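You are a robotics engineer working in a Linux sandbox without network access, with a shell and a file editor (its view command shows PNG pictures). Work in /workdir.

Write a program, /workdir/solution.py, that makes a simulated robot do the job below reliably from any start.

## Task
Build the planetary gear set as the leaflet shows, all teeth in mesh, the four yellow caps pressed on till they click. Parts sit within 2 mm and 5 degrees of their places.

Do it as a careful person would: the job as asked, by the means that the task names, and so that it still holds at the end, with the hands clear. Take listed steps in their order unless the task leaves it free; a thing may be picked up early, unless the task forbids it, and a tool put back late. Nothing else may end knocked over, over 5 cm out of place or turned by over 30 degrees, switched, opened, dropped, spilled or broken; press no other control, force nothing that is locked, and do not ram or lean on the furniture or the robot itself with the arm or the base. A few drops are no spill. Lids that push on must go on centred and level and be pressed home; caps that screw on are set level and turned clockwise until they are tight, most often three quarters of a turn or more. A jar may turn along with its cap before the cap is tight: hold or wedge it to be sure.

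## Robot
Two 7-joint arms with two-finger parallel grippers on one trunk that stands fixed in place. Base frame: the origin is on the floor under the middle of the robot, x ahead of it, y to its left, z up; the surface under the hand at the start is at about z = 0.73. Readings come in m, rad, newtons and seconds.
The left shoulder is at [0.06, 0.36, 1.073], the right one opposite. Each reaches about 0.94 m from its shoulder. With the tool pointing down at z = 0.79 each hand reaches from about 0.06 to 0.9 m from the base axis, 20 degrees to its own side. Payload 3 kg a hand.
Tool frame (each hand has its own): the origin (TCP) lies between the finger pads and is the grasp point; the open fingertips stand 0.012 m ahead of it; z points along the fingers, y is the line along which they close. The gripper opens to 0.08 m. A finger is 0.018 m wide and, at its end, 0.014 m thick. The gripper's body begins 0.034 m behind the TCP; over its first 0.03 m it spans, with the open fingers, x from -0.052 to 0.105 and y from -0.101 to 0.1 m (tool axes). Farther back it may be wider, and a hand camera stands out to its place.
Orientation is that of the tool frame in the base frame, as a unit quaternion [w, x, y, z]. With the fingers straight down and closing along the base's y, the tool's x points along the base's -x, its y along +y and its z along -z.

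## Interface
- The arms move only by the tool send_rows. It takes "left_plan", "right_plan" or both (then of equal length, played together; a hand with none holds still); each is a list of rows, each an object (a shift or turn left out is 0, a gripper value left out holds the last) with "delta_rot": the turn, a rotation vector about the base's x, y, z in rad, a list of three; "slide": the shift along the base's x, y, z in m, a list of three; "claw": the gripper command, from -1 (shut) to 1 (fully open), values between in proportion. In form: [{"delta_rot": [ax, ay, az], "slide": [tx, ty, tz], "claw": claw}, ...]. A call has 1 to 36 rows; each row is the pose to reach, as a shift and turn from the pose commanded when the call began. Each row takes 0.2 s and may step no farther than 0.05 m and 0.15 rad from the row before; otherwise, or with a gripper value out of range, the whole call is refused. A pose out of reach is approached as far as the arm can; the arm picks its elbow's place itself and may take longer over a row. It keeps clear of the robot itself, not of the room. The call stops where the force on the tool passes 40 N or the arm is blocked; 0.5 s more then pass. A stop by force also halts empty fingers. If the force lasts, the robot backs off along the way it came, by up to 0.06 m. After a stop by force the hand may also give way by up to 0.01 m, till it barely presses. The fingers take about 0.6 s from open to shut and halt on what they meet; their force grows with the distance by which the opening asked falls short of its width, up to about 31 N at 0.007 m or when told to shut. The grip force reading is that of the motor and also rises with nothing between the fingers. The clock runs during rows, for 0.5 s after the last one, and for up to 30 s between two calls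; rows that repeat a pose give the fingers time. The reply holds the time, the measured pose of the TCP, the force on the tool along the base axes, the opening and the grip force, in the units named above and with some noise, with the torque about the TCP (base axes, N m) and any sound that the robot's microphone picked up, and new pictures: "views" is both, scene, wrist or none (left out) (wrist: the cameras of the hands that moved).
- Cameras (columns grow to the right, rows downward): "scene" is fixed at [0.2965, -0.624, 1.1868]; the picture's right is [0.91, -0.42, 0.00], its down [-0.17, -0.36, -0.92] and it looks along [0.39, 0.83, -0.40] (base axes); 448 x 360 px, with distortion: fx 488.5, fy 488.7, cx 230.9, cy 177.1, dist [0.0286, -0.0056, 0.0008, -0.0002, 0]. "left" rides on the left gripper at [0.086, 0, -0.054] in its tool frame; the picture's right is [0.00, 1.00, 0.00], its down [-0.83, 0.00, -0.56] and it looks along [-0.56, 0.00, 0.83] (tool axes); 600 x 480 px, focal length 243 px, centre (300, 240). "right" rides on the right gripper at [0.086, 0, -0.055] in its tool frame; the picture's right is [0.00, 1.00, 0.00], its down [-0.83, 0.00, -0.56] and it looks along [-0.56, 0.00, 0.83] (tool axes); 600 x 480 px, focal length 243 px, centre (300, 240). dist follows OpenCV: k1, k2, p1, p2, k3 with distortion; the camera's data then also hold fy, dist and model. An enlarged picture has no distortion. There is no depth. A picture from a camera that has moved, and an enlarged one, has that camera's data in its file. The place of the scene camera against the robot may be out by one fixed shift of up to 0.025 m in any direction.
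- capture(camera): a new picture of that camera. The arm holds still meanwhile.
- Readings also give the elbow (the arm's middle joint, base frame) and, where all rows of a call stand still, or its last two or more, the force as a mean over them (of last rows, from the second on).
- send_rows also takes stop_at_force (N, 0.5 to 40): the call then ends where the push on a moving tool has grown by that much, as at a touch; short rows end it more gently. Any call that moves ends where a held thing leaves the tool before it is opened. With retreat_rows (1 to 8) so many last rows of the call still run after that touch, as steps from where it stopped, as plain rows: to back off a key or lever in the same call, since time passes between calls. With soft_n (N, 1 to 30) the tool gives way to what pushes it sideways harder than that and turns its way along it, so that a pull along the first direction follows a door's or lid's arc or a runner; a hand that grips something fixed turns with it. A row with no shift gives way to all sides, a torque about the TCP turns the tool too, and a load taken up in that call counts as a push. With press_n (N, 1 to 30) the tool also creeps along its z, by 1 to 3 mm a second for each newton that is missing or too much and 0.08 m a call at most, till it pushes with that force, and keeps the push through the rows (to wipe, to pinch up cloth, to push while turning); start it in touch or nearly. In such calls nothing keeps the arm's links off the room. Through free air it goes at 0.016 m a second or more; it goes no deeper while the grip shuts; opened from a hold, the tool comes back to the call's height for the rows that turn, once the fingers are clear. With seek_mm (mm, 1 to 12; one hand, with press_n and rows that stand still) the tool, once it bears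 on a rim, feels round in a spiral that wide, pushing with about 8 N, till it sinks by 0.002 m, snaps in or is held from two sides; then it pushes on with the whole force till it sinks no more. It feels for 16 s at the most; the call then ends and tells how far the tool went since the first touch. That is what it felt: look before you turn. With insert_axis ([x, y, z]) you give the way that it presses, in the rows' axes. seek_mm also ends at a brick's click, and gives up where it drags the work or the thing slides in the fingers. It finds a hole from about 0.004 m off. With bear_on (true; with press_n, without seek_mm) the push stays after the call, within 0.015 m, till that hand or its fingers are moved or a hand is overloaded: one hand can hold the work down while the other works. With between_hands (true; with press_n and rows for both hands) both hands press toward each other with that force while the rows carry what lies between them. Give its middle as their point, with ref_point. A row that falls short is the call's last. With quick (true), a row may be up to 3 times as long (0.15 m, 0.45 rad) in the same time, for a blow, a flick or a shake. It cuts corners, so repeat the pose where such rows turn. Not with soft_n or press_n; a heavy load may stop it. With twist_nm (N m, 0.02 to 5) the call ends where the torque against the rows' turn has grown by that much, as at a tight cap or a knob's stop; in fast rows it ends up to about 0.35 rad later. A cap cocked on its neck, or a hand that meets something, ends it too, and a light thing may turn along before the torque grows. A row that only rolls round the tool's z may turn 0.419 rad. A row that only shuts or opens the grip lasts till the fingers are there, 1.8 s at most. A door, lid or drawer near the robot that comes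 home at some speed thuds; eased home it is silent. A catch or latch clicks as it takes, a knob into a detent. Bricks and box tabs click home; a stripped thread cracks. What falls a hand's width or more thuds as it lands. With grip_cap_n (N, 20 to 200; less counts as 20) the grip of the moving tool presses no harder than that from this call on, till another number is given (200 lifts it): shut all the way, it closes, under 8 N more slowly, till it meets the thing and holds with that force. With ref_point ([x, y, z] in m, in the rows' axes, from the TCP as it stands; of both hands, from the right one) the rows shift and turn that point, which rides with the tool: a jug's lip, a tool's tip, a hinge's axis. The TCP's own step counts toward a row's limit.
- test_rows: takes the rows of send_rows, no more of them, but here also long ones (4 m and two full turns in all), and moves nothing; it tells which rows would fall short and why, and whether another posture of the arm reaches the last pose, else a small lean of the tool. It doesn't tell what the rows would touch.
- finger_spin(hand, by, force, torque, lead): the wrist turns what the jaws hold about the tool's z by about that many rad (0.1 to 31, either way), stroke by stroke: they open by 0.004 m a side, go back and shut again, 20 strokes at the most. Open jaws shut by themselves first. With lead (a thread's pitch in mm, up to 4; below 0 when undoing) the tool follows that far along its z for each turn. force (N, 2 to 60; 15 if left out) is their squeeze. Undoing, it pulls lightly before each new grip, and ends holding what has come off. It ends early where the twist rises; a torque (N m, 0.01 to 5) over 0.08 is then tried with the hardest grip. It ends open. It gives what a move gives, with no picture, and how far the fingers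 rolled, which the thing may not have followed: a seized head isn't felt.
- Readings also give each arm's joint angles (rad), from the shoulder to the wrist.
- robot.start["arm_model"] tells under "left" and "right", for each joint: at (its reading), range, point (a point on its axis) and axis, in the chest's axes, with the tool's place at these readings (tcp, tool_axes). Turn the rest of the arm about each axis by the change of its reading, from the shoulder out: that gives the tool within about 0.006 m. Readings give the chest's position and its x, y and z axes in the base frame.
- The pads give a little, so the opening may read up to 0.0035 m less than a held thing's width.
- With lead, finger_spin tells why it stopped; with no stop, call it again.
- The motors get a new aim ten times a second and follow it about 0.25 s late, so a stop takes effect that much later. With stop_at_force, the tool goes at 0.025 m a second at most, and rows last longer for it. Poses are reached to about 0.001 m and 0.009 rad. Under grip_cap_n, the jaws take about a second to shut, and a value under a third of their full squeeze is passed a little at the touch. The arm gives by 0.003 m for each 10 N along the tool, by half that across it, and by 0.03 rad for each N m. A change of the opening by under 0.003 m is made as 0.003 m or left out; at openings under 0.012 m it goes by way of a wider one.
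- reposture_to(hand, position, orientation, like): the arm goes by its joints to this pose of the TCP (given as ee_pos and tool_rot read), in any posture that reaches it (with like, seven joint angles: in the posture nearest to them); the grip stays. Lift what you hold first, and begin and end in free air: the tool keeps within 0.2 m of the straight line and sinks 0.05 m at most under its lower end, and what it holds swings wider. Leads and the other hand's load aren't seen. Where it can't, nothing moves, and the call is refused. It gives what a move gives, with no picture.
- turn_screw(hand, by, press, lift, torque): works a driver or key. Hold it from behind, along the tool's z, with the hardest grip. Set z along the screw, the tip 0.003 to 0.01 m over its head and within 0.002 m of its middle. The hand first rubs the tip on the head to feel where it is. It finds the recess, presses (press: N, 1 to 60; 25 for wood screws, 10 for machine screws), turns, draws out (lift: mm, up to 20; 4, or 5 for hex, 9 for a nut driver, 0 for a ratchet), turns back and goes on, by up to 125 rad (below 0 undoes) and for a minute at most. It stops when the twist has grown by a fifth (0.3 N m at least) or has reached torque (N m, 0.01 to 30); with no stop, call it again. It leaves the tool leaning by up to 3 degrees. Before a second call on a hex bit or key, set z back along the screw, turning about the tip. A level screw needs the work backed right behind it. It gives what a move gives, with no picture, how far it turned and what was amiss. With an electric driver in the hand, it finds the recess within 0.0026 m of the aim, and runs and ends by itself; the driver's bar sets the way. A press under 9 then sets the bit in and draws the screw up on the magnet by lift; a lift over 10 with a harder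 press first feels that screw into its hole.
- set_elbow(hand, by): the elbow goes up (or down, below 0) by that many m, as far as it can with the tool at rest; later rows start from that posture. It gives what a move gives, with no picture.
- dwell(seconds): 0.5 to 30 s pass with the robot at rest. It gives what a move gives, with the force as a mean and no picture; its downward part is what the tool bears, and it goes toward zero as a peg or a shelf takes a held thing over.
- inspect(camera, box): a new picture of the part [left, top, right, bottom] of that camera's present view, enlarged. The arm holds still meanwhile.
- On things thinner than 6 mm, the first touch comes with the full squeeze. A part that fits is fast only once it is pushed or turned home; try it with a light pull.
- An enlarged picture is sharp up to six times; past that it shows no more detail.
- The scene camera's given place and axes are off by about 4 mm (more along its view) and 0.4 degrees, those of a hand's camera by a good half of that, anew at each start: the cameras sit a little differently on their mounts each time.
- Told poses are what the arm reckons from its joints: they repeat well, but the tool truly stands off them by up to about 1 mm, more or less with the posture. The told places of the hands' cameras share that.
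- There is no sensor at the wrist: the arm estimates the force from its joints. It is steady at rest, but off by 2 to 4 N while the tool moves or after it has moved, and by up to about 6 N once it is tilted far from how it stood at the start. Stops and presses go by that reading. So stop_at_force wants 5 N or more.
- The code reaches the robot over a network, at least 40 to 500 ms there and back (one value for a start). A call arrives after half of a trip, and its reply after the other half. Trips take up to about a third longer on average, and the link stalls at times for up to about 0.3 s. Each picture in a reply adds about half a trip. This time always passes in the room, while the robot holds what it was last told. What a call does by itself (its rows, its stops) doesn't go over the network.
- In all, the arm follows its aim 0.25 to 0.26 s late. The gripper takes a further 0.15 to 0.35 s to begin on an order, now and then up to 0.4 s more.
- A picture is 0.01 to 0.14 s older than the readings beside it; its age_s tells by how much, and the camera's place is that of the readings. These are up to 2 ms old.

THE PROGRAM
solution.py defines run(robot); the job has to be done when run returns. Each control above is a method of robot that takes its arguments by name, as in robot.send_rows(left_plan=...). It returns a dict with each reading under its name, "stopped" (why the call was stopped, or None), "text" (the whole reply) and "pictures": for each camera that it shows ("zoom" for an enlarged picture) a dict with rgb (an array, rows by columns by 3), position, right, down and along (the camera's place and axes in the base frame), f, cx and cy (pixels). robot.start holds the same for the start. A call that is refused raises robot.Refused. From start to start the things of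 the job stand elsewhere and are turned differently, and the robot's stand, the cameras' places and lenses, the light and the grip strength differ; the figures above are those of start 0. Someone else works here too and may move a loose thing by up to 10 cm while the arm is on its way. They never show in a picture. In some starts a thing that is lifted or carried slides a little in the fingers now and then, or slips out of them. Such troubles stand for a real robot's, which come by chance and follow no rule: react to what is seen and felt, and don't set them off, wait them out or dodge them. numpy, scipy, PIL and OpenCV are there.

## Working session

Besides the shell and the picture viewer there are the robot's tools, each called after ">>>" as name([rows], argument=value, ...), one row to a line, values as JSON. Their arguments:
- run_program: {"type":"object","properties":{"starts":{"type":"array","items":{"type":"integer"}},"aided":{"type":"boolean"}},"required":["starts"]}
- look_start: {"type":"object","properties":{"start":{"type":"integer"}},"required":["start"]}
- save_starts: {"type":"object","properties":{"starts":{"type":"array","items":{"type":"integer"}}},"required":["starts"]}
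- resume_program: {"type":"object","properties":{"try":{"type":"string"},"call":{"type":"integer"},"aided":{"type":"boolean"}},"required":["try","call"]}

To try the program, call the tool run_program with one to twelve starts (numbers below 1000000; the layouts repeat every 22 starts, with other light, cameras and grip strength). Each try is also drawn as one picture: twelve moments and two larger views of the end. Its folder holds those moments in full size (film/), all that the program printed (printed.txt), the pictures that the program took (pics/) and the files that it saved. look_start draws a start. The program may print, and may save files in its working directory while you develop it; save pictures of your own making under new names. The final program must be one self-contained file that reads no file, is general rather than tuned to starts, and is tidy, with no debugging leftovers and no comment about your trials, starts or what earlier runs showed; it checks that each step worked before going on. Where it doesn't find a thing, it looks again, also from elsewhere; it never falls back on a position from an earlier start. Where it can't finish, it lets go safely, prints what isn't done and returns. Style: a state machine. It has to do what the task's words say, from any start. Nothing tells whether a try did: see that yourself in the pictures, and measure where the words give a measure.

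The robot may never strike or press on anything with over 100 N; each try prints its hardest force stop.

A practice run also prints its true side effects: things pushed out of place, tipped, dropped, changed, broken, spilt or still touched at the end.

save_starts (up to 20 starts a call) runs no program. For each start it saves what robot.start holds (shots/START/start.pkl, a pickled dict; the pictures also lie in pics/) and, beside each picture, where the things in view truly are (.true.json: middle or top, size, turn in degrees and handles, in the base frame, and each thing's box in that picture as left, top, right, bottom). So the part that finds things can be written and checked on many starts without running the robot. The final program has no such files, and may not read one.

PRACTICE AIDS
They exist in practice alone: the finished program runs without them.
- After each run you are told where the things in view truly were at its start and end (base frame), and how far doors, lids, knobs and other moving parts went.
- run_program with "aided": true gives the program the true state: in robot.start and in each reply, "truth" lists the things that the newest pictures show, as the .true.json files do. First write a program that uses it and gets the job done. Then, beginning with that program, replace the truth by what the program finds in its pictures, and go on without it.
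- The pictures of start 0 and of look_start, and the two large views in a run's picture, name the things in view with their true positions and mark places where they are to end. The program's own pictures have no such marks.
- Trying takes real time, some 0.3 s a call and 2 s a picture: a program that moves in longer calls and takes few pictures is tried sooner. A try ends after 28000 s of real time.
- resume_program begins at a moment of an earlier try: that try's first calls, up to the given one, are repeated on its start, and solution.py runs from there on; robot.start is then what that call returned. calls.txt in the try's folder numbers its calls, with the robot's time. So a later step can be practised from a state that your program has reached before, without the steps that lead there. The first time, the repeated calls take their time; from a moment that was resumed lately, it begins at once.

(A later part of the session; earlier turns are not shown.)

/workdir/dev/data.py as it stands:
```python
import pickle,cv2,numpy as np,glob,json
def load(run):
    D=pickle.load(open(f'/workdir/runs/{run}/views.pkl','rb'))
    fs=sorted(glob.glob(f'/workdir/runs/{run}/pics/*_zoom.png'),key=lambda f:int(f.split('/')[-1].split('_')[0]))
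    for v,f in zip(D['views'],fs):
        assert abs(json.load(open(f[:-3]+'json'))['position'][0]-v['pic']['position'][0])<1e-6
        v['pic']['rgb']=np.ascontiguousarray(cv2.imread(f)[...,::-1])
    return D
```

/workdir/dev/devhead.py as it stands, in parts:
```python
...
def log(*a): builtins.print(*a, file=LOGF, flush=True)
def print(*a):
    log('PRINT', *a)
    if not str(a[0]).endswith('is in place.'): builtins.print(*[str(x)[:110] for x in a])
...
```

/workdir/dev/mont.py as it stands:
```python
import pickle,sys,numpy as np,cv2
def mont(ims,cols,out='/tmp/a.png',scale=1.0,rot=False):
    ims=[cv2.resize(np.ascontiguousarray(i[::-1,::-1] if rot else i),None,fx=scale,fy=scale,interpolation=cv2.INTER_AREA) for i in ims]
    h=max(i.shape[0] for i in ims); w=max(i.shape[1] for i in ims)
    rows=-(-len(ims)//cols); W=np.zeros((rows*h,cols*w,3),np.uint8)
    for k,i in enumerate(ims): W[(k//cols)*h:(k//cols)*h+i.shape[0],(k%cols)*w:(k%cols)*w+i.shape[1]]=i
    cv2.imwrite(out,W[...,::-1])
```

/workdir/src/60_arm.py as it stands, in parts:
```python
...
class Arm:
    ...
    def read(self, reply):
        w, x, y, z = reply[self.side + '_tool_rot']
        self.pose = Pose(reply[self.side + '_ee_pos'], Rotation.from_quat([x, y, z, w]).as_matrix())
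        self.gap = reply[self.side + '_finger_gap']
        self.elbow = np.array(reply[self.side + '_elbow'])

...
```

>>> run_program(starts=[44,45,46,47,48,49,50,51,52,53,54,55])

```text
start 44: the program ran to its end; ended at 943 s after 523 calls; force stops 0; side effects: none; picture: runs/025_start44/film.png
truly, at the start (base frame, m): planet carrier middle [0.707, 0.18, 0.77], turned -84.0 degrees; thrust ring middle [0.636, 0.339, 0.749], turned -87.0 degrees; sun gear middle [0.605, 0.588, 0.75], turned 36.0 degrees; ring gear middle [0.786, 0.506, 0.754], turned 96.0 degrees; carrier plate middle [0.792, 0.345, 0.746], turned 98.0 degrees; pilot bearing middle [0.577, 0.516, 0.744], turned 129.0 degrees; flanged bush middle [0.821, 0.04, 0.748], turned 78.0 degrees; planet gear middle [0.627, 0.059, 0.746], turned -87.0 degrees; flanged bush middle [0.672, -0.07, 0.748], turned 6.0 degrees; planet gear middle [0.827, -0.017, 0.746], turned 111.0 degrees; flanged bush middle [0.576, -0.116, 0.739], turned -18.0 degrees; planet gear middle [0.811, -0.12, 0.746], turned -20.0 degrees; flanged bush middle [0.74, -0.218, 0.739], turned 175.0 degrees; planet gear middle [0.76, 0.07, 0.744], turned -171.0 degrees; retaining cap middle [0.752, -0.022, 0.745], turned 95.0 degrees; retaining cap middle [0.763, -0.149, 0.745], turned -30.0 degrees
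truly, at the end (base frame, m): planet carrier middle [0.707, 0.18, 0.77], turned -84.0 degrees; thrust ring middle [0.707, 0.18, 0.764], turned -120.0 degrees; sun gear middle [0.707, 0.18, 0.781], turned -77.0 degrees; ring gear middle [0.707, 0.181, 0.777], turned 53.0 degrees; carrier plate middle [0.707, 0.18, 0.788], turned 96.0 degrees; pilot bearing middle [0.707, 0.18, 0.802], turned 77.0 degrees; flanged bush middle [0.71, 0.151, 0.771], turned 25.0 degrees; planet gear middle [0.704, 0.21, 0.773], turned -130.0 degrees; flanged bush middle [0.737, 0.183, 0.771], turned 30.0 degrees; planet gear middle [0.71, 0.151, 0.773], turned 179.0 degrees; flanged bush middle [0.704, 0.21, 0.771], turned -74.0 degrees; planet gear middle [0.737, 0.184, 0.773], turned -38.0 degrees; flanged bush middle [0.677, 0.177, 0.771], turned 114.0 degrees; planet gear middle [0.678, 0.177, 0.773], turned 112.0 degrees; retaining cap middle [0.71, 0.15, 0.792], turned 42.0 degrees; retaining cap middle [0.704, 0.21, 0.792], turned -45.0 degrees
The gear set is built.

start 45: the program ran to its end; ended at 973 s after 623 calls; force stops 0; side effects: none; picture: runs/025_start45/film.png
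truly, at the start (base frame, m): planet carrier middle [0.67, 0.085, 0.77], turned -90.0 degrees; thrust ring middle [0.641, 0.241, 0.749], turned -89.0 degrees; sun gear middle [0.715, 0.192, 0.75], turned 103.0 degrees; ring gear middle [0.811, 0.421, 0.754], turned 1.0 degrees; carrier plate middle [0.804, 0.292, 0.746], turned -100.0 degrees; pilot bearing middle [0.583, 0.393, 0.742], turned -57.0 degrees; flanged bush middle [0.822, -0.269, 0.748], turned 14.0 degrees; planet gear middle [0.579, -0.098, 0.742], turned 127.0 degrees; flanged bush middle [0.792, -0.057, 0.748], turned 2.0 degrees; planet gear middle [0.576, -0.251, 0.742], turned -105.0 degrees; flanged bush middle [0.758, -0.226, 0.748], turned -166.0 degrees; planet gear middle [0.591, -0.028, 0.743], turned 83.0 degrees; flanged bush middle [0.827, -0.155, 0.748], turned 27.0 degrees; planet gear middle [0.723, -0.299, 0.746], turned -104.0 degrees; retaining cap middle [0.605, -0.339, 0.736], turned -59.0 degrees; retaining cap middle [0.757, -0.077, 0.745], turned -36.0 degrees
truly, at the end (base frame, m): planet carrier middle [0.67, 0.085, 0.77], turned -90.0 degrees; thrust ring middle [0.67, 0.085, 0.764], turned -123.0 degrees; sun gear middle [0.67, 0.085, 0.781], turned 139.0 degrees; ring gear middle [0.67, 0.085, 0.777], turned -50.0 degrees; carrier plate middle [0.67, 0.085, 0.788], turned -180.0 degrees; pilot bearing middle [0.67, 0.085, 0.802], turned -90.0 degrees; flanged bush middle [0.64, 0.085, 0.771], turned 20.0 degrees; planet gear middle [0.64, 0.085, 0.773], turned 136.0 degrees; flanged bush middle [0.67, 0.055, 0.771], turned 53.0 degrees; planet gear middle [0.67, 0.055, 0.773], turned -31.0 degrees; flanged bush middle [0.7, 0.085, 0.771], turned -171.0 degrees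; planet gear middle [0.67, 0.115, 0.773], turned 99.0 degrees; flanged bush middle [0.67, 0.115, 0.771], turned 95.0 degrees; planet gear middle [0.7, 0.085, 0.773], turned -93.0 degrees; retaining cap middle [0.67, 0.115, 0.792], turned -101.0 degrees; retaining cap middle [0.7, 0.085, 0.792], turned -58.0 degrees
The gear set is built.

start 46: the program ran to its end; ended at 786 s after 518 calls; force stops 0; side effects: none; picture: runs/025_start46/film.png
truly, at the start (base frame, m): planet carrier middle [0.67, 0.035, 0.77], turned -90.0 degrees; thrust ring middle [0.636, 0.2, 0.749], turned -92.0 degrees; sun gear middle [0.834, 0.158, 0.751], turned -71.0 degrees; ring gear middle [0.75, 0.363, 0.754], turned -92.0 degrees; carrier plate middle [0.71, 0.221, 0.746], turned -171.0 degrees; pilot bearing middle [0.605, 0.295, 0.744], turned 174.0 degrees; flanged bush middle [0.68, -0.248, 0.748], turned -102.0 degrees; planet gear middle [0.577, -0.135, 0.742], turned -108.0 degrees; flanged bush middle [0.587, -0.27, 0.748], turned -170.0 degrees; planet gear middle [0.818, -0.242, 0.746], turned 105.0 degrees; flanged bush middle [0.714, -0.144, 0.748], turned 102.0 degrees; planet gear middle [0.742, -0.366, 0.741], turned 35.0 degrees; flanged bush middle [0.679, -0.308, 0.748], turned -115.0 degrees; planet gear middle [0.577, -0.193, 0.743], turned 129.0 degrees; retaining cap middle [0.821, -0.198, 0.745], turned -2.0 degrees; retaining cap middle [0.677, -0.106, 0.745], turned -34.0 degrees
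truly, at the end (base frame, m): planet carrier middle [0.67, 0.035, 0.77], turned -90.0 degrees; thrust ring middle [0.67, 0.035, 0.764], turned -115.0 degrees; sun gear middle [0.67, 0.035, 0.781], turned -158.0 degrees; ring gear middle [0.67, 0.036, 0.777], turned -139.0 degrees; carrier plate middle [0.67, 0.035, 0.788], turned 180.0 degrees; pilot bearing middle [0.67, 0.035, 0.802], turned 140.0 degrees; flanged bush middle [0.7, 0.035, 0.771], turned -92.0 degrees; planet gear middle [0.67, 0.005, 0.773], turned -25.0 degrees; flanged bush middle [0.67, 0.005, 0.771], turned -107.0 degrees; planet gear middle [0.7, 0.035, 0.773], turned 91.0 degrees; flanged bush middle [0.67, 0.065, 0.771], turned 165.0 degrees; planet gear middle [0.67, 0.065, 0.773], turned 52.0 degrees; flanged bush middle [0.64, 0.036, 0.771], turned -102.0 degrees; planet gear middle [0.64, 0.036, 0.773], turned 142.0 degrees; retaining cap middle [0.67, 0.065, 0.792], turned 77.0 degrees; retaining cap middle [0.67, 0.005, 0.792], turned 8.0 degrees
The gear set is built.

start 47: the program ran to its end; ended at 796 s after 506 calls; force stops 0; side effects: none; picture: runs/025_start47/film.png
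truly, at the start (base frame, m): planet carrier middle [0.578, 0.127, 0.77], turned -15.0 degrees; thrust ring middle [0.586, 0.292, 0.749], turned -92.0 degrees; sun gear middle [0.591, 0.453, 0.754], turned 29.0 degrees; ring gear middle [0.699, 0.487, 0.754], turned 9.0 degrees; carrier plate middle [0.737, 0.258, 0.746], turned 80.0 degrees; pilot bearing middle [0.524, 0.394, 0.739], turned -57.0 degrees; flanged bush middle [0.662, -0.088, 0.748], turned -19.0 degrees; planet gear middle [0.652, -0.152, 0.746], turned 81.0 degrees; flanged bush middle [0.756, -0.244, 0.748], turned -92.0 degrees; planet gear middle [0.787, -0.156, 0.743], turned -171.0 degrees; flanged bush middle [0.529, -0.225, 0.743], turned 51.0 degrees; planet gear middle [0.579, -0.163, 0.746], turned -79.0 degrees; flanged bush middle [0.722, -0.028, 0.748], turned 28.0 degrees; planet gear middle [0.76, 0.03, 0.741], turned -113.0 degrees; retaining cap middle [0.619, 0.014, 0.745], turned 98.0 degrees; retaining cap middle [0.592, -0.054, 0.745], turned -58.0 degrees
truly, at the end (base frame, m): planet carrier middle [0.578, 0.127, 0.77], turned -15.0 degrees; thrust ring middle [0.578, 0.127, 0.764], turned -143.0 degrees; sun gear middle [0.578, 0.127, 0.781], turned -36.0 degrees; ring gear middle [0.579, 0.128, 0.777], turned -57.0 degrees; carrier plate middle [0.578, 0.127, 0.788], turned -16.0 degrees; pilot bearing middle [0.578, 0.127, 0.802], turned -109.0 degrees; flanged bush middle [0.607, 0.119, 0.771], turned -8.0 degrees; planet gear middle [0.607, 0.12, 0.773], turned 48.0 degrees; flanged bush middle [0.57, 0.099, 0.771], turned -40.0 degrees; planet gear middle [0.549, 0.136, 0.773], turned 94.0 degrees; flanged bush middle [0.549, 0.135, 0.771], turned 17.0 degrees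; planet gear middle [0.586, 0.156, 0.773], turned -18.0 degrees; flanged bush middle [0.586, 0.156, 0.771], turned -32.0 degrees; planet gear middle [0.57, 0.099, 0.773], turned 112.0 degrees; retaining cap middle [0.586, 0.156, 0.792], turned 27.0 degrees; retaining cap middle [0.57, 0.098, 0.792], turned -124.0 degrees
The gear set is built.

start 48: the program ran to its end; ended at 928 s after 569 calls; force stops 0; side effects: none; picture: runs/025_start48/film.png
truly, at the start (base frame, m): planet carrier middle [0.725, 0.079, 0.77], turned -11.0 degrees; thrust ring middle [0.64, 0.24, 0.749], turned -90.0 degrees; sun gear middle [0.84, 0.262, 0.751], turned 104.0 degrees; ring gear middle [0.605, 0.411, 0.754], turned -34.0 degrees; carrier plate middle [0.74, 0.473, 0.746], turned -7.0 degrees; pilot bearing middle [0.834, 0.341, 0.743], turned 176.0 degrees; flanged bush middle [0.575, -0.262, 0.739], turned 78.0 degrees; planet gear middle [0.636, -0.313, 0.743], turned 99.0 degrees; flanged bush middle [0.605, -0.025, 0.743], turned -11.0 degrees; planet gear middle [0.618, -0.14, 0.746], turned -122.0 degrees; flanged bush middle [0.604, -0.09, 0.748], turned -148.0 degrees; planet gear middle [0.843, -0.206, 0.745], turned -34.0 degrees; flanged bush middle [0.694, -0.063, 0.748], turned -18.0 degrees; planet gear middle [0.644, -0.239, 0.746], turned 70.0 degrees; retaining cap middle [0.872, -0.156, 0.738], turned -150.0 degrees; retaining cap middle [0.833, -0.3, 0.745], turned -163.0 degrees
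truly, at the end (base frame, m): planet carrier middle [0.725, 0.079, 0.77], turned -11.0 degrees; thrust ring middle [0.725, 0.08, 0.764], turned -132.0 degrees; sun gear middle [0.725, 0.079, 0.781], turned -10.0 degrees; ring gear middle [0.725, 0.08, 0.777], turned -93.0 degrees; carrier plate middle [0.725, 0.08, 0.788], turned -101.0 degrees; pilot bearing middle [0.725, 0.079, 0.802], turned 178.0 degrees; planet gear middle [0.72, 0.05, 0.773], turned 92.0 degrees; flanged bush middle [0.696, 0.085, 0.771], turned 53.0 degrees; planet gear middle [0.731, 0.109, 0.773], turned -166.0 degrees; flanged bush middle [0.731, 0.109, 0.771], turned 170.0 degrees; planet gear middle [0.696, 0.085, 0.773], turned 103.0 degrees; flanged bush middle [0.754, 0.074, 0.771], turned -11.0 degrees; planet gear middle [0.754, 0.074, 0.773], turned 53.0 degrees; retaining cap middle [0.696, 0.085, 0.792], turned -47.0 degrees; retaining cap middle [0.754, 0.074, 0.792], turned -161.0 degrees; retaining cap middle [0.719, 0.05, 0.792], turned 161.0 degrees
The gear set is built.

start 49: the program ran to its end; ended at 874 s after 543 calls; force stops 0; side effects: none; picture: runs/025_start49/film.png
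truly, at the start (base frame, m): planet carrier middle [0.62, -0.015, 0.77], turned -90.0 degrees; thrust ring middle [0.592, 0.139, 0.749], turned -90.0 degrees; sun gear middle [0.544, 0.329, 0.754], turned 75.0 degrees; ring gear middle [0.701, 0.35, 0.754], turned -74.0 degrees; carrier plate middle [0.758, 0.093, 0.744], turned -8.0 degrees; pilot bearing middle [0.529, 0.131, 0.74], turned -99.0 degrees; flanged bush middle [0.791, -0.361, 0.743], turned -86.0 degrees; planet gear middle [0.677, -0.136, 0.746], turned -104.0 degrees; flanged bush middle [0.77, -0.268, 0.748], turned 19.0 degrees; planet gear middle [0.534, -0.323, 0.744], turned 150.0 degrees; flanged bush middle [0.609, -0.111, 0.738], turned 21.0 degrees; planet gear middle [0.652, -0.351, 0.746], turned 2.0 degrees; flanged bush middle [0.692, -0.295, 0.748], turned 167.0 degrees; planet gear middle [0.664, -0.403, 0.746], turned 136.0 degrees; retaining cap middle [0.777, -0.196, 0.745], turned 25.0 degrees; retaining cap middle [0.583, -0.334, 0.745], turned -150.0 degrees
truly, at the end (base frame, m): planet carrier middle [0.62, -0.015, 0.77], turned -90.0 degrees; thrust ring middle [0.62, -0.015, 0.764], turned -117.0 degrees; sun gear middle [0.62, -0.015, 0.781], turned 25.0 degrees; ring gear middle [0.62, -0.015, 0.777], turned -116.0 degrees; carrier plate middle [0.62, -0.015, 0.788], turned -90.0 degrees; pilot bearing middle [0.62, -0.015, 0.802], turned -144.0 degrees; flanged bush middle [0.62, -0.045, 0.771], turned -139.0 degrees; planet gear middle [0.62, -0.045, 0.773], turned -29.0 degrees; flanged bush middle [0.62, 0.015, 0.771], turned 86.0 degrees; planet gear middle [0.59, -0.015, 0.773], turned 163.0 degrees; flanged bush middle [0.59, -0.015, 0.771], turned -109.0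 degrees; planet gear middle [0.65, -0.015, 0.773], turned 33.0 degrees; flanged bush middle [0.65, -0.015, 0.771], turned -178.0 degrees; planet gear middle [0.62, 0.015, 0.773], turned -132.0 degrees; retaining cap middle [0.62, -0.045, 0.792], turned 105.0 degrees; retaining cap middle [0.65, -0.015, 0.792], turned -152.0 degrees
The gear set is built.

start 50: the program ran to its end; ended at 437 s after 217 calls; force stops 0; side effects: none; picture: runs/025_start50/film.png
truly, at the start (base frame, m): planet carrier middle [0.72, 0.135, 0.77], turned -90.0 degrees; thrust ring middle [0.69, 0.29, 0.749], turned -90.0 degrees; sun gear middle [0.895, 0.462, 0.75], turned -37.0 degrees; ring gear middle [0.792, 0.333, 0.754], turned -12.0 degrees; carrier plate middle [0.646, 0.36, 0.746], turned 177.0 degrees; pilot bearing middle [0.695, 0.54, 0.739], turned -48.0 degrees; flanged bush middle [0.771, -0.078, 0.748], turned 180.0 degrees; planet gear middle [0.646, -0.268, 0.742], turned 85.0 degrees; flanged bush middle [0.746, -0.023, 0.748], turned 129.0 degrees; planet gear middle [0.826, 0.027, 0.742], turned -93.0 degrees; flanged bush middle [0.703, -0.254, 0.748], turned -178.0 degrees; planet gear middle [0.886, -0.094, 0.744], turned -164.0 degrees; flanged bush middle [0.832, -0.266, 0.743], turned -94.0 degrees; planet gear middle [0.627, -0.195, 0.742], turned -157.0 degrees; retaining cap middle [0.662, -0.129, 0.745], turned -23.0 degrees; retaining cap middle [0.695, -0.077, 0.745], turned -34.0 degrees
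truly, at the end (base frame, m): planet carrier middle [0.72, 0.135, 0.77], turned -90.0 degrees; thrust ring middle [0.72, 0.135, 0.764], turned -135.0 degrees; sun gear middle [0.949, 0.487, 0.745], turned -37.0 degrees; ring gear middle [0.792, 0.333, 0.754], turned -12.0 degrees; carrier plate middle [0.646, 0.36, 0.746], turned 177.0 degrees; pilot bearing middle [0.695, 0.54, 0.739], turned -48.0 degrees; flanged bush middle [0.771, -0.078, 0.748], turned 180.0 degrees; planet gear middle [0.646, -0.268, 0.742], turned 85.0 degrees; flanged bush middle [0.746, -0.023, 0.748], turned 129.0 degrees; planet gear middle [0.826, 0.027, 0.742], turned -93.0 degrees; flanged bush middle [0.703, -0.254, 0.748], turned -178.0 degrees; planet gear middle [0.886, -0.094, 0.744], turned -164.0 degrees; flanged bush middle [0.832, -0.266, 0.743], turned -94.0 degrees; planet gear middle [0.627, -0.195, 0.742], turned -157.0 degrees; retaining cap middle [0.662, -0.129, 0.745], turned -23.0 degrees; retaining cap middle [0.695, -0.077, 0.745], turned -34.0 degrees
Not finished: no hand can take the sun gear. Not in place: 1 x sun gear, 4 x bush, 4 x planet gear, 1 x ring g

start 51: the program ran to its end; ended at 946 s after 548 calls; force stops 0; side effects: none; picture: runs/025_start51/film.png
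truly, at the start (base frame, m): planet carrier middle [0.681, 0.068, 0.77], turned 12.0 degrees; thrust ring middle [0.591, 0.238, 0.749], turned -91.0 degrees; sun gear middle [0.527, 0.235, 0.75], turned -8.0 degrees; ring gear middle [0.743, 0.408, 0.754], turned -20.0 degrees; carrier plate middle [0.719, 0.243, 0.746], turned 142.0 degrees; pilot bearing middle [0.639, 0.444, 0.744], turned -77.0 degrees; flanged bush middle [0.779, -0.102, 0.748], turned 117.0 degrees; planet gear middle [0.786, -0.215, 0.744], turned 137.0 degrees; flanged bush middle [0.581, -0.101, 0.748], turned 14.0 degrees; planet gear middle [0.546, -0.026, 0.743], turned -144.0 degrees; flanged bush middle [0.627, -0.076, 0.748], turned 61.0 degrees; planet gear middle [0.633, -0.138, 0.746], turned -118.0 degrees; flanged bush middle [0.698, -0.318, 0.739], turned -94.0 degrees; planet gear middle [0.614, -0.254, 0.746], turned -144.0 degrees; retaining cap middle [0.716, -0.007, 0.736], turned 148.0 degrees; retaining cap middle [0.531, -0.313, 0.737], turned 159.0 degrees
truly, at the end (base frame, m): planet carrier middle [0.681, 0.068, 0.77], turned 12.0 degrees; thrust ring middle [0.681, 0.068, 0.764], turned -124.0 degrees; sun gear middle [0.681, 0.068, 0.781], turned -33.0 degrees; ring gear middle [0.682, 0.069, 0.777], turned -62.0 degrees; carrier plate middle [0.681, 0.068, 0.788], turned 102.0 degrees; pilot bearing middle [0.681, 0.069, 0.802], turned -112.0 degrees; flanged bush middle [0.675, 0.098, 0.771], turned -175.0 degrees; planet gear middle [0.652, 0.063, 0.773], turned 152.0 degrees; flanged bush middle [0.711, 0.074, 0.771], turned 15.0 degrees; planet gear middle [0.675, 0.098, 0.773], turned -119.0 degrees; flanged bush middle [0.687, 0.039, 0.771], turned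 122.0 degrees; planet gear middle [0.687, 0.039, 0.773], turned -40.0 degrees; planet gear middle [0.71, 0.074, 0.773], turned -130.0 degrees; retaining cap middle [0.652, 0.062, 0.792], turned -123.0 degrees; retaining cap middle [0.675, 0.098, 0.792], turned 79.0 degrees; retaining cap middle [0.71, 0.074, 0.792], turned 155.0 degrees
The gear set is built.

start 52: the program ran to its end; ended at 825 s after 505 calls; force stops 0; side effects: none; picture: runs/025_start52/film.png
truly, at the start (base frame, m): planet carrier middle [0.656, 0.083, 0.77], turned 123.0 degrees; thrust ring middle [0.632, 0.261, 0.749], turned -97.0 degrees; sun gear middle [0.646, 0.416, 0.754], turned 134.0 degrees; ring gear middle [0.834, 0.424, 0.754], turned -92.0 degrees; carrier plate middle [0.783, 0.261, 0.746], turned -102.0 degrees; pilot bearing middle [0.698, 0.319, 0.744], turned -147.0 degrees; flanged bush middle [0.578, -0.31, 0.739], turned 153.0 degrees; planet gear middle [0.822, -0.119, 0.746], turned -47.0 degrees; flanged bush middle [0.627, -0.167, 0.748], turned -24.0 degrees; planet gear middle [0.775, -0.197, 0.746], turned 1.0 degrees; flanged bush middle [0.813, -0.33, 0.738], turned 167.0 degrees; planet gear middle [0.658, -0.052, 0.746], turned 163.0 degrees; flanged bush middle [0.663, -0.294, 0.748], turned -136.0 degrees; planet gear middle [0.814, -0.023, 0.742], turned 71.0 degrees; retaining cap middle [0.634, -0.219, 0.745], turned -47.0 degrees; retaining cap middle [0.723, -0.089, 0.745], turned -171.0 degrees
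truly, at the end (base frame, m): planet carrier middle [0.656, 0.083, 0.77], turned 123.0 degrees; thrust ring middle [0.656, 0.083, 0.764], turned -103.0 degrees; sun gear middle [0.656, 0.083, 0.781], turned 122.0 degrees; ring gear middle [0.655, 0.082, 0.777], turned -113.0 degrees; carrier plate middle [0.656, 0.083, 0.788], turned -147.0 degrees; pilot bearing middle [0.656, 0.083, 0.802], turned -162.0 degrees; flanged bush middle [0.64, 0.108, 0.771], turned 97.0 degrees; planet gear middle [0.672, 0.058, 0.773], turned 33.0 degrees; flanged bush middle [0.672, 0.058, 0.771], turned 68.0 degrees; planet gear middle [0.639, 0.108, 0.773], turned -38.0 degrees; flanged bush middle [0.631, 0.067, 0.771], turned 102.0 degrees; planet gear middle [0.681, 0.099, 0.773], turned -132.0 degrees; flanged bush middle [0.681, 0.099, 0.771], turned -102.0 degrees; planet gear middle [0.631, 0.067, 0.773], turned 73.0 degrees; retaining cap middle [0.64, 0.109, 0.792], turned 62.0 degrees; retaining cap middle [0.681, 0.099, 0.792], turned -162.0 degrees
The gear set is built.

start 53: the program ran to its end; ended at 687 s after 485 calls; force stops 0; side effects: none; picture: runs/025_start53/film.png
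truly, at the start (base frame, m): planet carrier middle [0.687, 0.044, 0.77], turned -63.0 degrees; thrust ring middle [0.64, 0.19, 0.749], turned -90.0 degrees; sun gear middle [0.702, 0.322, 0.754], turned 106.0 degrees; ring gear middle [0.844, 0.348, 0.752], turned 13.0 degrees; carrier plate middle [0.758, 0.208, 0.746], turned 101.0 degrees; pilot bearing middle [0.617, 0.269, 0.744], turned -12.0 degrees; flanged bush middle [0.764, -0.238, 0.748], turned -82.0 degrees; planet gear middle [0.805, -0.125, 0.746], turned -174.0 degrees; flanged bush middle [0.789, -0.17, 0.748], turned -83.0 degrees; planet gear middle [0.825, -0.269, 0.746], turned 119.0 degrees; flanged bush middle [0.671, -0.223, 0.748], turned 171.0 degrees; planet gear middle [0.611, -0.079, 0.743], turned -105.0 degrees; flanged bush middle [0.576, -0.237, 0.739], turned -170.0 degrees; planet gear middle [0.597, -0.18, 0.746], turned 141.0 degrees; retaining cap middle [0.617, -0.326, 0.745], turned 44.0 degrees; retaining cap middle [0.751, -0.149, 0.745], turned -84.0 degrees
truly, at the end (base frame, m): planet carrier middle [0.687, 0.044, 0.77], turned -63.0 degrees; thrust ring middle [0.687, 0.044, 0.764], turned -94.0 degrees; sun gear middle [0.687, 0.044, 0.781], turned 96.0 degrees; ring gear middle [0.687, 0.044, 0.777], turned -97.0 degrees; carrier plate middle [0.687, 0.044, 0.788], turned 117.0 degrees; pilot bearing middle [0.687, 0.044, 0.802], turned -26.0 degrees; flanged bush middle [0.714, 0.058, 0.771], turned -59.0 degrees; planet gear middle [0.714, 0.058, 0.773], turned -167.0 degrees; flanged bush middle [0.701, 0.017, 0.771], turned 3.0 degrees; planet gear middle [0.701, 0.017, 0.773], turned -130.0 degrees; flanged bush middle [0.66, 0.03, 0.771], turned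 -168.0 degrees; planet gear middle [0.66, 0.03, 0.773], turned -169.0 degrees; planet gear middle [0.674, 0.071, 0.773], turned -129.0 degrees; retaining cap middle [0.673, 0.071, 0.792], turned 157.0 degrees; retaining cap middle [0.66, 0.03, 0.792], turned -25.0 degrees; retaining cap middle [0.714, 0.058, 0.792], turned 178.0 degrees
Trouble: stopped in row 5 (right hand): the held thing left the tool; the commanded pose is now the measured one
The gear set is built.

start 54: the program ran to its end; ended at 775 s after 529 calls; force stops 0; side effects: none; picture: runs/025_start54/film.png
truly, at the start (base frame, m): planet carrier middle [0.668, 0.038, 0.77], turned 86.0 degrees; thrust ring middle [0.581, 0.202, 0.749], turned -88.0 degrees; sun gear middle [0.647, 0.246, 0.754], turned 18.0 degrees; ring gear middle [0.756, 0.361, 0.754], turned 14.0 degrees; carrier plate middle [0.536, 0.375, 0.746], turned -57.0 degrees; pilot bearing middle [0.526, 0.212, 0.742], turned -61.0 degrees; flanged bush middle [0.768, -0.249, 0.748], turned -88.0 degrees; planet gear middle [0.604, -0.15, 0.746], turned -130.0 degrees; flanged bush middle [0.757, -0.381, 0.738], turned -7.0 degrees; planet gear middle [0.589, -0.251, 0.746], turned -161.0 degrees; flanged bush middle [0.664, -0.274, 0.748], turned -114.0 degrees; planet gear middle [0.544, -0.134, 0.746], turned 33.0 degrees; flanged bush middle [0.527, -0.373, 0.738], turned -162.0 degrees; planet gear middle [0.656, -0.166, 0.746], turned 100.0 degrees; retaining cap middle [0.716, -0.184, 0.745], turned -75.0 degrees; retaining cap middle [0.739, -0.086, 0.745], turned 176.0 degrees
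truly, at the end (base frame, m): planet carrier middle [0.668, 0.038, 0.77], turned 86.0 degrees; thrust ring middle [0.668, 0.038, 0.764], turned -129.0 degrees; sun gear middle [0.668, 0.038, 0.781], turned -26.0 degrees; ring gear middle [0.668, 0.039, 0.777], turned -30.0 degrees; carrier plate middle [0.668, 0.038, 0.788], turned -94.0 degrees; pilot bearing middle [0.668, 0.038, 0.802], turned -106.0 degrees; flanged bush middle [0.67, 0.068, 0.771], turned -31.0 degrees; planet gear middle [0.665, 0.008, 0.773], turned -84.0 degrees; flanged bush middle [0.666, 0.008, 0.771], turned -62.0 degrees; planet gear middle [0.698, 0.036, 0.773], turned -172.0 degrees; flanged bush middle [0.698, 0.036, 0.771], turned -110.0 degrees; planet gear middle [0.639, 0.041, 0.773], turned 8.0 degrees; planet gear middle [0.67, 0.068, 0.773], turned 175.0 degrees; retaining cap middle [0.67, 0.068, 0.792], turned -4.0 degrees; retaining cap middle [0.698, 0.036, 0.792], turned -171.0 degrees; retaining cap middle [0.666, 0.008, 0.792], turned -48.0 degrees
The gear set is built.

start 55: the program ran to its end; ended at 971 s after 562 calls; force stops 0; side effects: none; picture: runs/025_start55/film.png
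truly, at the start (base frame, m): planet carrier middle [0.62, 0.085, 0.77], turned -90.0 degrees; thrust ring middle [0.587, 0.271, 0.749], turned -90.0 degrees; sun gear middle [0.66, 0.223, 0.751], turned 170.0 degrees; ring gear middle [0.787, 0.441, 0.753], turned 108.0 degrees; carrier plate middle [0.702, 0.305, 0.746], turned -90.0 degrees; pilot bearing middle [0.543, 0.388, 0.744], turned -122.0 degrees; flanged bush middle [0.791, -0.082, 0.743], turned 109.0 degrees; planet gear middle [0.744, -0.211, 0.746], turned -171.0 degrees; flanged bush middle [0.555, -0.316, 0.739], turned -110.0 degrees; planet gear middle [0.68, -0.316, 0.742], turned -151.0 degrees; flanged bush middle [0.778, -0.316, 0.743], turned 162.0 degrees; planet gear middle [0.533, -0.214, 0.743], turned 1.0 degrees; flanged bush middle [0.744, -0.167, 0.748], turned 98.0 degrees; planet gear middle [0.543, -0.034, 0.744], turned -122.0 degrees; retaining cap middle [0.736, 0.0, 0.736], turned 131.0 degrees; retaining cap middle [0.65, -0.186, 0.745], turned 102.0 degrees
truly, at the end (base frame, m): planet carrier middle [0.62, 0.085, 0.77], turned -90.0 degrees; thrust ring middle [0.62, 0.085, 0.764], turned -122.0 degrees; sun gear middle [0.62, 0.085, 0.781], turned -159.0 degrees; ring gear middle [0.62, 0.085, 0.777], turned 65.0 degrees; carrier plate middle [0.62, 0.085, 0.788], turned -90.0 degrees; pilot bearing middle [0.62, 0.085, 0.802], turned -142.0 degrees; flanged bush middle [0.59, 0.085, 0.771], turned -120.0 degrees; planet gear middle [0.65, 0.085, 0.773], turned -167.0 degrees; planet gear middle [0.62, 0.055, 0.773], turned -154.0 degrees; flanged bush middle [0.62, 0.115, 0.771], turned -41.0 degrees; planet gear middle [0.62, 0.115, 0.773], turned 103.0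 degrees; flanged bush middle [0.65, 0.085, 0.771], turned 66.0 degrees; planet gear middle [0.59, 0.085, 0.773], turned -63.0 degrees; retaining cap middle [0.59, 0.085, 0.792], turned -50.0 degrees; retaining cap middle [0.62, 0.115, 0.792], turned 169.0 degrees; retaining cap middle [0.65, 0.085, 0.792], turned 62.0 degrees
The gear set is built.
```

```bash
cd /workdir && grep -n "^==\|plan \|examine\|pregrasp\|test\|stock" runs/025_start50/log.txt | sed -n '/stock/,$p' | cut -c1-260 | head -90; ls runs/025_start50 | head -30
```

```text
124:stock [('ring ', [791, 334, 755], 1), ('carri', [645, 360, 746], 0), ('pilot', [694, 540, 740], 18), ('plane', [825, 29, 742], 21), ('plane', [647, -269, 742], 19), ('plane', [886, -95, 744], 32), ('plane', [627, -196, 741], 19), ('bush', [745, -22, 748], 
125:== choose None None call 149 t 309.8 rt 493
128:   plan left cost 0.8 direct True tilt 2 pitch 0 held [ 0.   0.  11.5] lean 2 roll 1 twist 5 gap 33.0
129:== take thrust ring None call 152 t 324.7 rt 511
131:   v45 thrust ring q 0.72 n 182 at [688.8 291.3 749. ] tilt 0.1 pregrasp shift [-0.12  0.81  0.16]
137:== carry thrust ring None call 159 t 333.5 rt 522
139:== line_up thrust ring None call 161 t 338.1 rt 528
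151:== insert thrust ring None call 166 t 342.1 rt 537
156:== check thrust ring None call 169 t 352.2 rt 549
160:== choose thrust ring None call 170 t 352.2 rt 551
161:== search sun gear None call 170 t 352.2 rt 551
164:   examine [905.81 260.6  745.14] sun gear [(0.34, 88, np.float64(-18.2)), (0.26, 95, np.float64(12.4)), (0.33, 87, np.float64(-1.5)), (0.23, 97, np.float64(5.7)), (0.25, 88, np.float64(36.1)), (0.32, 82, np.float64(2.7))]
165:   v52 sun gear q 0.33 n 218 at [910.1 277.8 767.9] tilt 87.3 examine hover -0.3 support 0.55
167:   examine [905.81 260.6  745.14] sun gear [(0.25, 48, np.float64(-1.6)), (0.25, 59, np.float64(2.0)), (0.37, 133, np.float64(-2.1)), (0.37, 133, np.float64(9.1)), (0.36, 133, np.float64(21.7)), (0.34, 33, np.float64(2.1))]
168:   v53 sun gear q 0.37 n 217 at [908.4 252.7 771.8] tilt 133.3 examine hover 3.1 support 0.61
183:   examine [953.06 489.13 745.11] sun gear [(0.62, 0, np.float64(-0.5))]
184:   v64 sun gear q 0.62 n 338 at [947.6 487.6 745.3] tilt 0.2 examine hover -0.3 support 1.03
185:== choose sun gear None call 215 t 426.6 rt 651
bench.npz
calls.txt
film
film.png
log.txt
pics
printed.txt
solution.py
state0149.pkl.gz
state0170.pkl.gz
state0215.pkl.gz
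views.pkl
```

View /workdir/runs/025_start50/film.png

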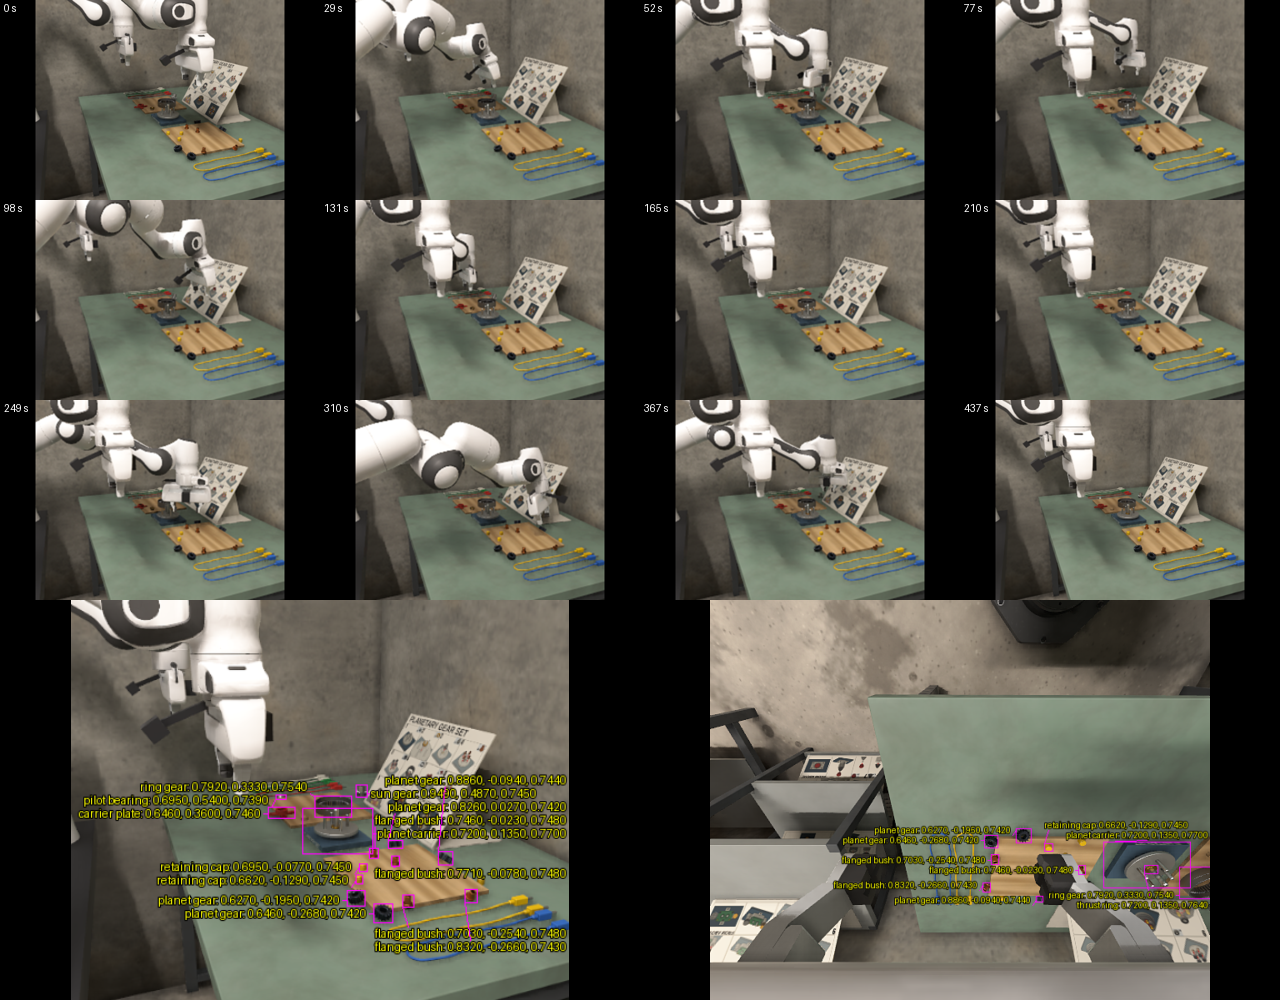

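```bash
cd /workdir/dev && cat lib.py | head -70; python3 - <<'E'
import pickle
S=pickle.load(open('/workdir/shots/6/start.pkl','rb'))
for j in S['arm_model']['left']['joints'] if 'joints' in S['arm_model']['left'] else [S['arm_model']['left']]: print(j)
print({k:v for k,v in S['arm_model']['left'].items() if k!='joints'})
E
sed -n 176,200p ../runs/025_start50/log.txt | cut -c1-200; tail -5 ../runs/025_start50/calls.txt | cut -c1-200
```

```text
import os; os.environ['OPENBLAS_NUM_THREADS']='1'; os.environ['OMP_NUM_THREADS']='1'
import sys,pickle,glob,time
sys.path.insert(0,'/workdir/dev')
for _f in sorted(glob.glob('/workdir/src/[0-8]*.py')): exec(compile(open(_f).read(),_f,'exec'))
cv2.setNumThreads(1)
def log(*a): print(*a)
from mont import mont
from data import load
np.set_printoptions(precision=2,suppress=True,linewidth=200)
def mkview(pic,corr=Pose()):
    M=np.array([pic['right'],pic['down'],pic['along']]).T; u,_,vt=np.linalg.svd(M)
    return View(pic['rgb'],pic['f'],(pic['cx']-.5,pic['cy']-.5),Pose(pic['position'],u@vt),corr)
def overlay(v,shape,pose,hidden=None,fine=True,z=1):
    m=Matches(v,shape,pose,1.5,hidden,fine); im=cv2.resize(v.rgb,None,fx=z,fy=z,interpolation=cv2.INTER_CUBIC)
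    for p,w in zip(m.pixels,m.weight):
        cv2.circle(im,tuple(np.round(((p+.5)*z-.5)*8).astype(int)),8,(0,255,0) if w>0.25 else (255,0,255),-1,cv2.LINE_AA,3)
    return im
KN=dict(thrust=THRUST,sun=SUN,bush=BUSH,planet=PLANET,ring=RING,plate=PLATE,cap=CAP,bearing=BEARING,carrier=CARRIER)
TN={'thrust ring':THRUST,'sun gear':SUN,'flanged bush':BUSH,'planet gear':PLANET,'ring gear':RING,'carrier plate':PLATE,'retaining cap':CAP,'pilot bearing':BEARING,'planet carrier':CARRIER}
KINDS=LEAFLET_ORDER
RUNS=[r.split('/')[-1] for r in sorted(glob.glob('/workdir/runs/00[56]*'))]

import gzip,json
from PIL import Image
class Run:
    def __init__(s,name):
        s.dir='/workdir/runs/'+name; s.V=pickle.load(open(s.dir+'/views.pkl','rb')); s.files=sorted(glob.glob(s.dir+'/pics/*_zoom.png'),key=lambda f:int(f.split('/')[-1].split('_')[0]))
    def view(s,i):
        m=s.V[i]; v=View(np.array(Image.open(s.files[i]).convert('RGB')),m['f'],m['centre'],Pose(*m['told']),Pose(*m['corr']),m['tc']); v.tool=Pose(*m['tool']); v.gap=m['gap']; return v
    def hidden(s,i,*things): return hidden_by(*things)
    def drawn(s,i,which=None):
        im=s.view(i).rgb.copy()
        for k,f in enumerate(s.V[i]['fits']):
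            if which is None or k in which:
                for p,w in zip(f['pixels'],f['weight']): cv2.circle(im,tuple(np.round(p*8).astype(int)),8,(0,255,0) if w>0.25 else (255,0,255),-1,cv2.LINE_AA,3)
        return im
    def fit(s,i,name):
        return [Pose(*f['pose']) for f in s.V[i]['fits'] if f['kind'].startswith(name)][-1]
    def bench(s,call):
        f=[f for f in sorted(glob.glob(s.dir+'/state*.gz')) if int(f[-11:-7])<=call][-1]; return bench_from(pickle.load(gzip.open(f)),np.load(s.dir+'/bench.npz'))
BYNAME={k.name:k for k in LEAFLET_ORDER}
def bench_from(S,Z):
    B=Bench(); B.ground,B.top,B.bare=Z['ground'],Z['top'],Z['bare']; B.carrier=Part(CARRIER,Pose(*S['carrier'])); B.seats=[(BYNAME[k],p) for k,p in S['seats']]
    B.loose=[Part(BYNAME[k],Pose(*p)) for k,p in S['loose']]; B.posts=S['posts']; B.mesh=S.get('mesh',0j); B.clutter=np.unpackbits(S['clutter'])[:CELLS[0]*CELLS[1]].reshape(CELLS)>0; return B
{'at': [0.26773, -0.13003, 0.08866, 2.36667, 0.01536, 0.9046, 0.34645], 'range': [[-2.86234, 2.86234], [-1.72788, 1.72788], [-2.86234, 2.86234], [0.10472, 3.03687], [-2.86234, 2.86234], [-0.57596, 3.12414], [-3.64774, 2.07694]], 'point': [[0.06, 0.36, 0.0], [0.06, 0.36, 0.0], [0.0205, 0.3708, 0.3133], [0.0971, 0.3422, 0.324], [0.4286, 0.2212, 0.1515], [0.4286, 0.2212, 0.1515], [0.5113, 0.1913, 0.0444]], 'axis': [[0.0, 0.0, -1.0], [0.2645, 0.9644, 0.0], [0.125, -0.0343, -0.9916], [0.3482, 0.9373, 0.0115], [-0.7393, 0.2671, 0.6182], [0.3394, 0.9407, -0.0005], [0.0004, 0.0004, 1.0]], 'slides': [False, False, False, False, False, False, False], 'tcp': [0.5113, 0.1913, -0.0556], 'tool_axes': [[-1.0, -0.0002, 0.0004], [-0.0002, 1.0, -0.0004], [-0.0004, -0.0004, -1.0]]}
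{'at': [0.26773, -0.13003, 0.08866, 2.36667, 0.01536, 0.9046, 0.34645], 'range': [[-2.86234, 2.86234], [-1.72788, 1.72788], [-2.86234, 2.86234], [0.10472, 3.03687], [-2.86234, 2.86234], [-0.57596, 3.12414], [-3.64774, 2.07694]], 'point': [[0.06, 0.36, 0.0], [0.06, 0.36, 0.0], [0.0205, 0.3708, 0.3133], [0.0971, 0.3422, 0.324], [0.4286, 0.2212, 0.1515], [0.4286, 0.2212, 0.1515], [0.5113, 0.1913, 0.0444]], 'axis': [[0.0, 0.0, -1.0], [0.2645, 0.9644, 0.0], [0.125, -0.0343, -0.9916], [0.3482, 0.9373, 0.0115], [-0.7393, 0.2671, 0.6182], [0.3394, 0.9407, -0.0005], [0.0004, 0.0004, 1.0]], 'slides': [False, False, False, False, False, False, False], 'tcp': [0.5113, 0.1913, -0.0556], 'tool_axes': [[-1.0, -0.0002, 0.0004], [-0.0002, 1.0, -0.0004], [-0.0004, -0.0004, -1.0]]}
 #202 l t402 p [785.  -57.1 924.7] e [ 0.6  0.8 -0.3] 0.4 F [-0.4, -2.2, 1.2] gap 30.8/0N el 2/202 j 0.5,1.1,0.1   
 #204 l t408 p [ 380.   359.5 1029.2] e [ 0.  -0.5 -0.8] 0.2 F [1.4, -1.3, 1.1] gap 30.8/0N el 36/396 j 0.2,-0.7,-0.2   
   elbow raised, now -64
 #207 r t413 p [ 813.  -290.9  927.8] e [ 0.4 -0.2  0.2] 0.6 F [0.3, -0.5, 0.5] gap 80.1/0N el 32/-365 j -0.1,0.8,0.3   
 #210 r t416 p [ 626.6 -291.3  926.2] e [-0.4 -0.6  0.3] 0.2 F [2.1, -2.1, 0.8] gap 80.1/0N el 36/-375 j -0.3,0.4,0.4   
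 #212 r t421 p [ 379.7 -344.7 1029. ] e [-0.3  0.3 -1. ] 0.4 F [2.3, -0.4, -0.2] gap 80.1/0N el -64/-302 j -0.2,-0.7,0.3   
 #214 l t427 p [925.  485.3 885.7] e [-0.1  0.4  0.3] 0.4 F [-0.3, -0.3, -0.3] gap 30.8/0N el -16/391 j -0.1,1.1,-0.1   
   examine [953.06 489.13 745.11] sun gear [(0.62, 0, np.float64(-0.5))]
   v64 sun gear q 0.62 n 338 at [947.6 487.6 745.3] tilt 0.2 examine hover -0.3 support 1.03
== choose sun gear None call 215 t 426.6 rt 651
PRINT Not finished: no hand can take the sun gear. Not in place: 1 x sun gear, 4 x bush, 4 x planet gear, 1 x ring gear, 1 x carrier plate, 4 x cap, 1 x pilot bearing.
 #216 l t432 p [925.1 484.9 936.3] e [ 0.2 -0.2  0.2] 0.1 F [0.9, -0.6, -0.4] gap 30.8/0N el -15/390 j -0.1,1.0,-0.2   
 #217 l t437 p [ 380.   359.9 1030. ] e [ 0.  -0.1  0. ] 0.5 F [0.2, -1.9, 0.9] gap 30.8/0N el 40/401 j 0.2,-0.7,-0.2   
213 421.6 s test_rows
214 426.6 s send_rows
215 427.0 s inspect
216 432.2 s send_rows
217 437.0 s send_rows
```

```bash
cd /workdir && ls shots | tr '\n' ' '; cat > dev/moved.py <<'E'
import glob,re,json,os,numpy as np
TN={'thrust ring':'thrust ring','sun gear':'sun gear','flanged bush':'bush','planet gear':'planet gear','ring gear':'ring gear','carrier plate':'carrier plate','retaining cap':'cap','pilot bearing':'pilot bearing','planet carrier':'carrier'}
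def truth(s):
    T={}
    for f in glob.glob(f'/workdir/shots/{s}/pics/000_*.true.json'):
        for t in json.load(open(f))['things']:
            if t['name'] in TN: T[(TN[t['name']],tuple(t['centre']))]=1
    return [(n,np.array(c)*1e3) for n,c in T]
for f in sorted(glob.glob('/workdir/runs/*/log.txt')):
    name=f.split('/')[-2]; r=int(name[:3]); s=int(name.split('start')[1].split('_')[0])
    if r not in (11,12,13,14,15,24,25): continue
    T=truth(s%22)
    if not T: continue
    txt=open(f).read()
    P=[(m[0],np.array(m[1].split(),float)) for m in re.findall(r'v\d+ ([a-z ]+?) q [\d.]+ n \d+ at \[([^\]]+)\] tilt [\d.]+ pregrasp',txt)]
    out=[]
    for n,c in T:
        Q=[p for k,p in P if k==n]
        if not Q: continue
        unk=[p for p in Q if all(np.linalg.norm((p-c2)[:2])>7 for n2,c2 in T if n2==n) and p[0]>480]
        if min(np.linalg.norm((p-c)[:2]) for p in Q)>7 or (r!=24 and unk and len([1 for n2,_ in T if n2==n])==1):
            out.append((n,c.round().astype(int).tolist(),[u.round().astype(int).tolist() for u in unk[:2]]))
    if out: print(name,out)
E
python3 dev/moved.py | cut -c1-250
```

```text
0 1 10 11 12 13 14 15 16 17 18 19 2 3 4 5 6 7 8 9 011_start10 [('bush', [768, -249, 748], []), ('bush', [757, -381, 738], []), ('bush', [527, -373, 738], [])]
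013_start1 [('pilot bearing', [583, 393, 742], [[624, 292, 745]])]
013_start2 [('sun gear', [834, 158, 751], [[840, 130, 746]])]
013_start8 [('pilot bearing', [698, 319, 744], [[688, 270, 744], [690, 272, 744]])]
014_start22 [('pilot bearing', [577, 516, 744], [[635, 371, 744]])]
014_start26 [('sun gear', [840, 262, 751], [[564, 25, 746]])]
014_start27 [('sun gear', [544, 329, 754], [[560, 254, 755]]), ('carrier plate', [758, 93, 744], [[736, 80, 743]]), ('cap', [583, -334, 745], [[634, -227, 746], [593, -336, 740]])]
014_start33 [('pilot bearing', [543, 388, 744], [[554, 348, 744]])]
014_start39 [('bush', [779, -233, 748], [[788, -232, 740], [759, -282, 748]])]
024_start17 [('planet gear', [838, -194, 743], [[828, -195, 751], [916, -215, 738]])]
025_start47 [('planet gear', [787, -156, 743], [[780, -160, 755], [822, -110, 737]])]
025_start52 [('carrier plate', [783, 261, 746], [[761, 284, 746]])]
```

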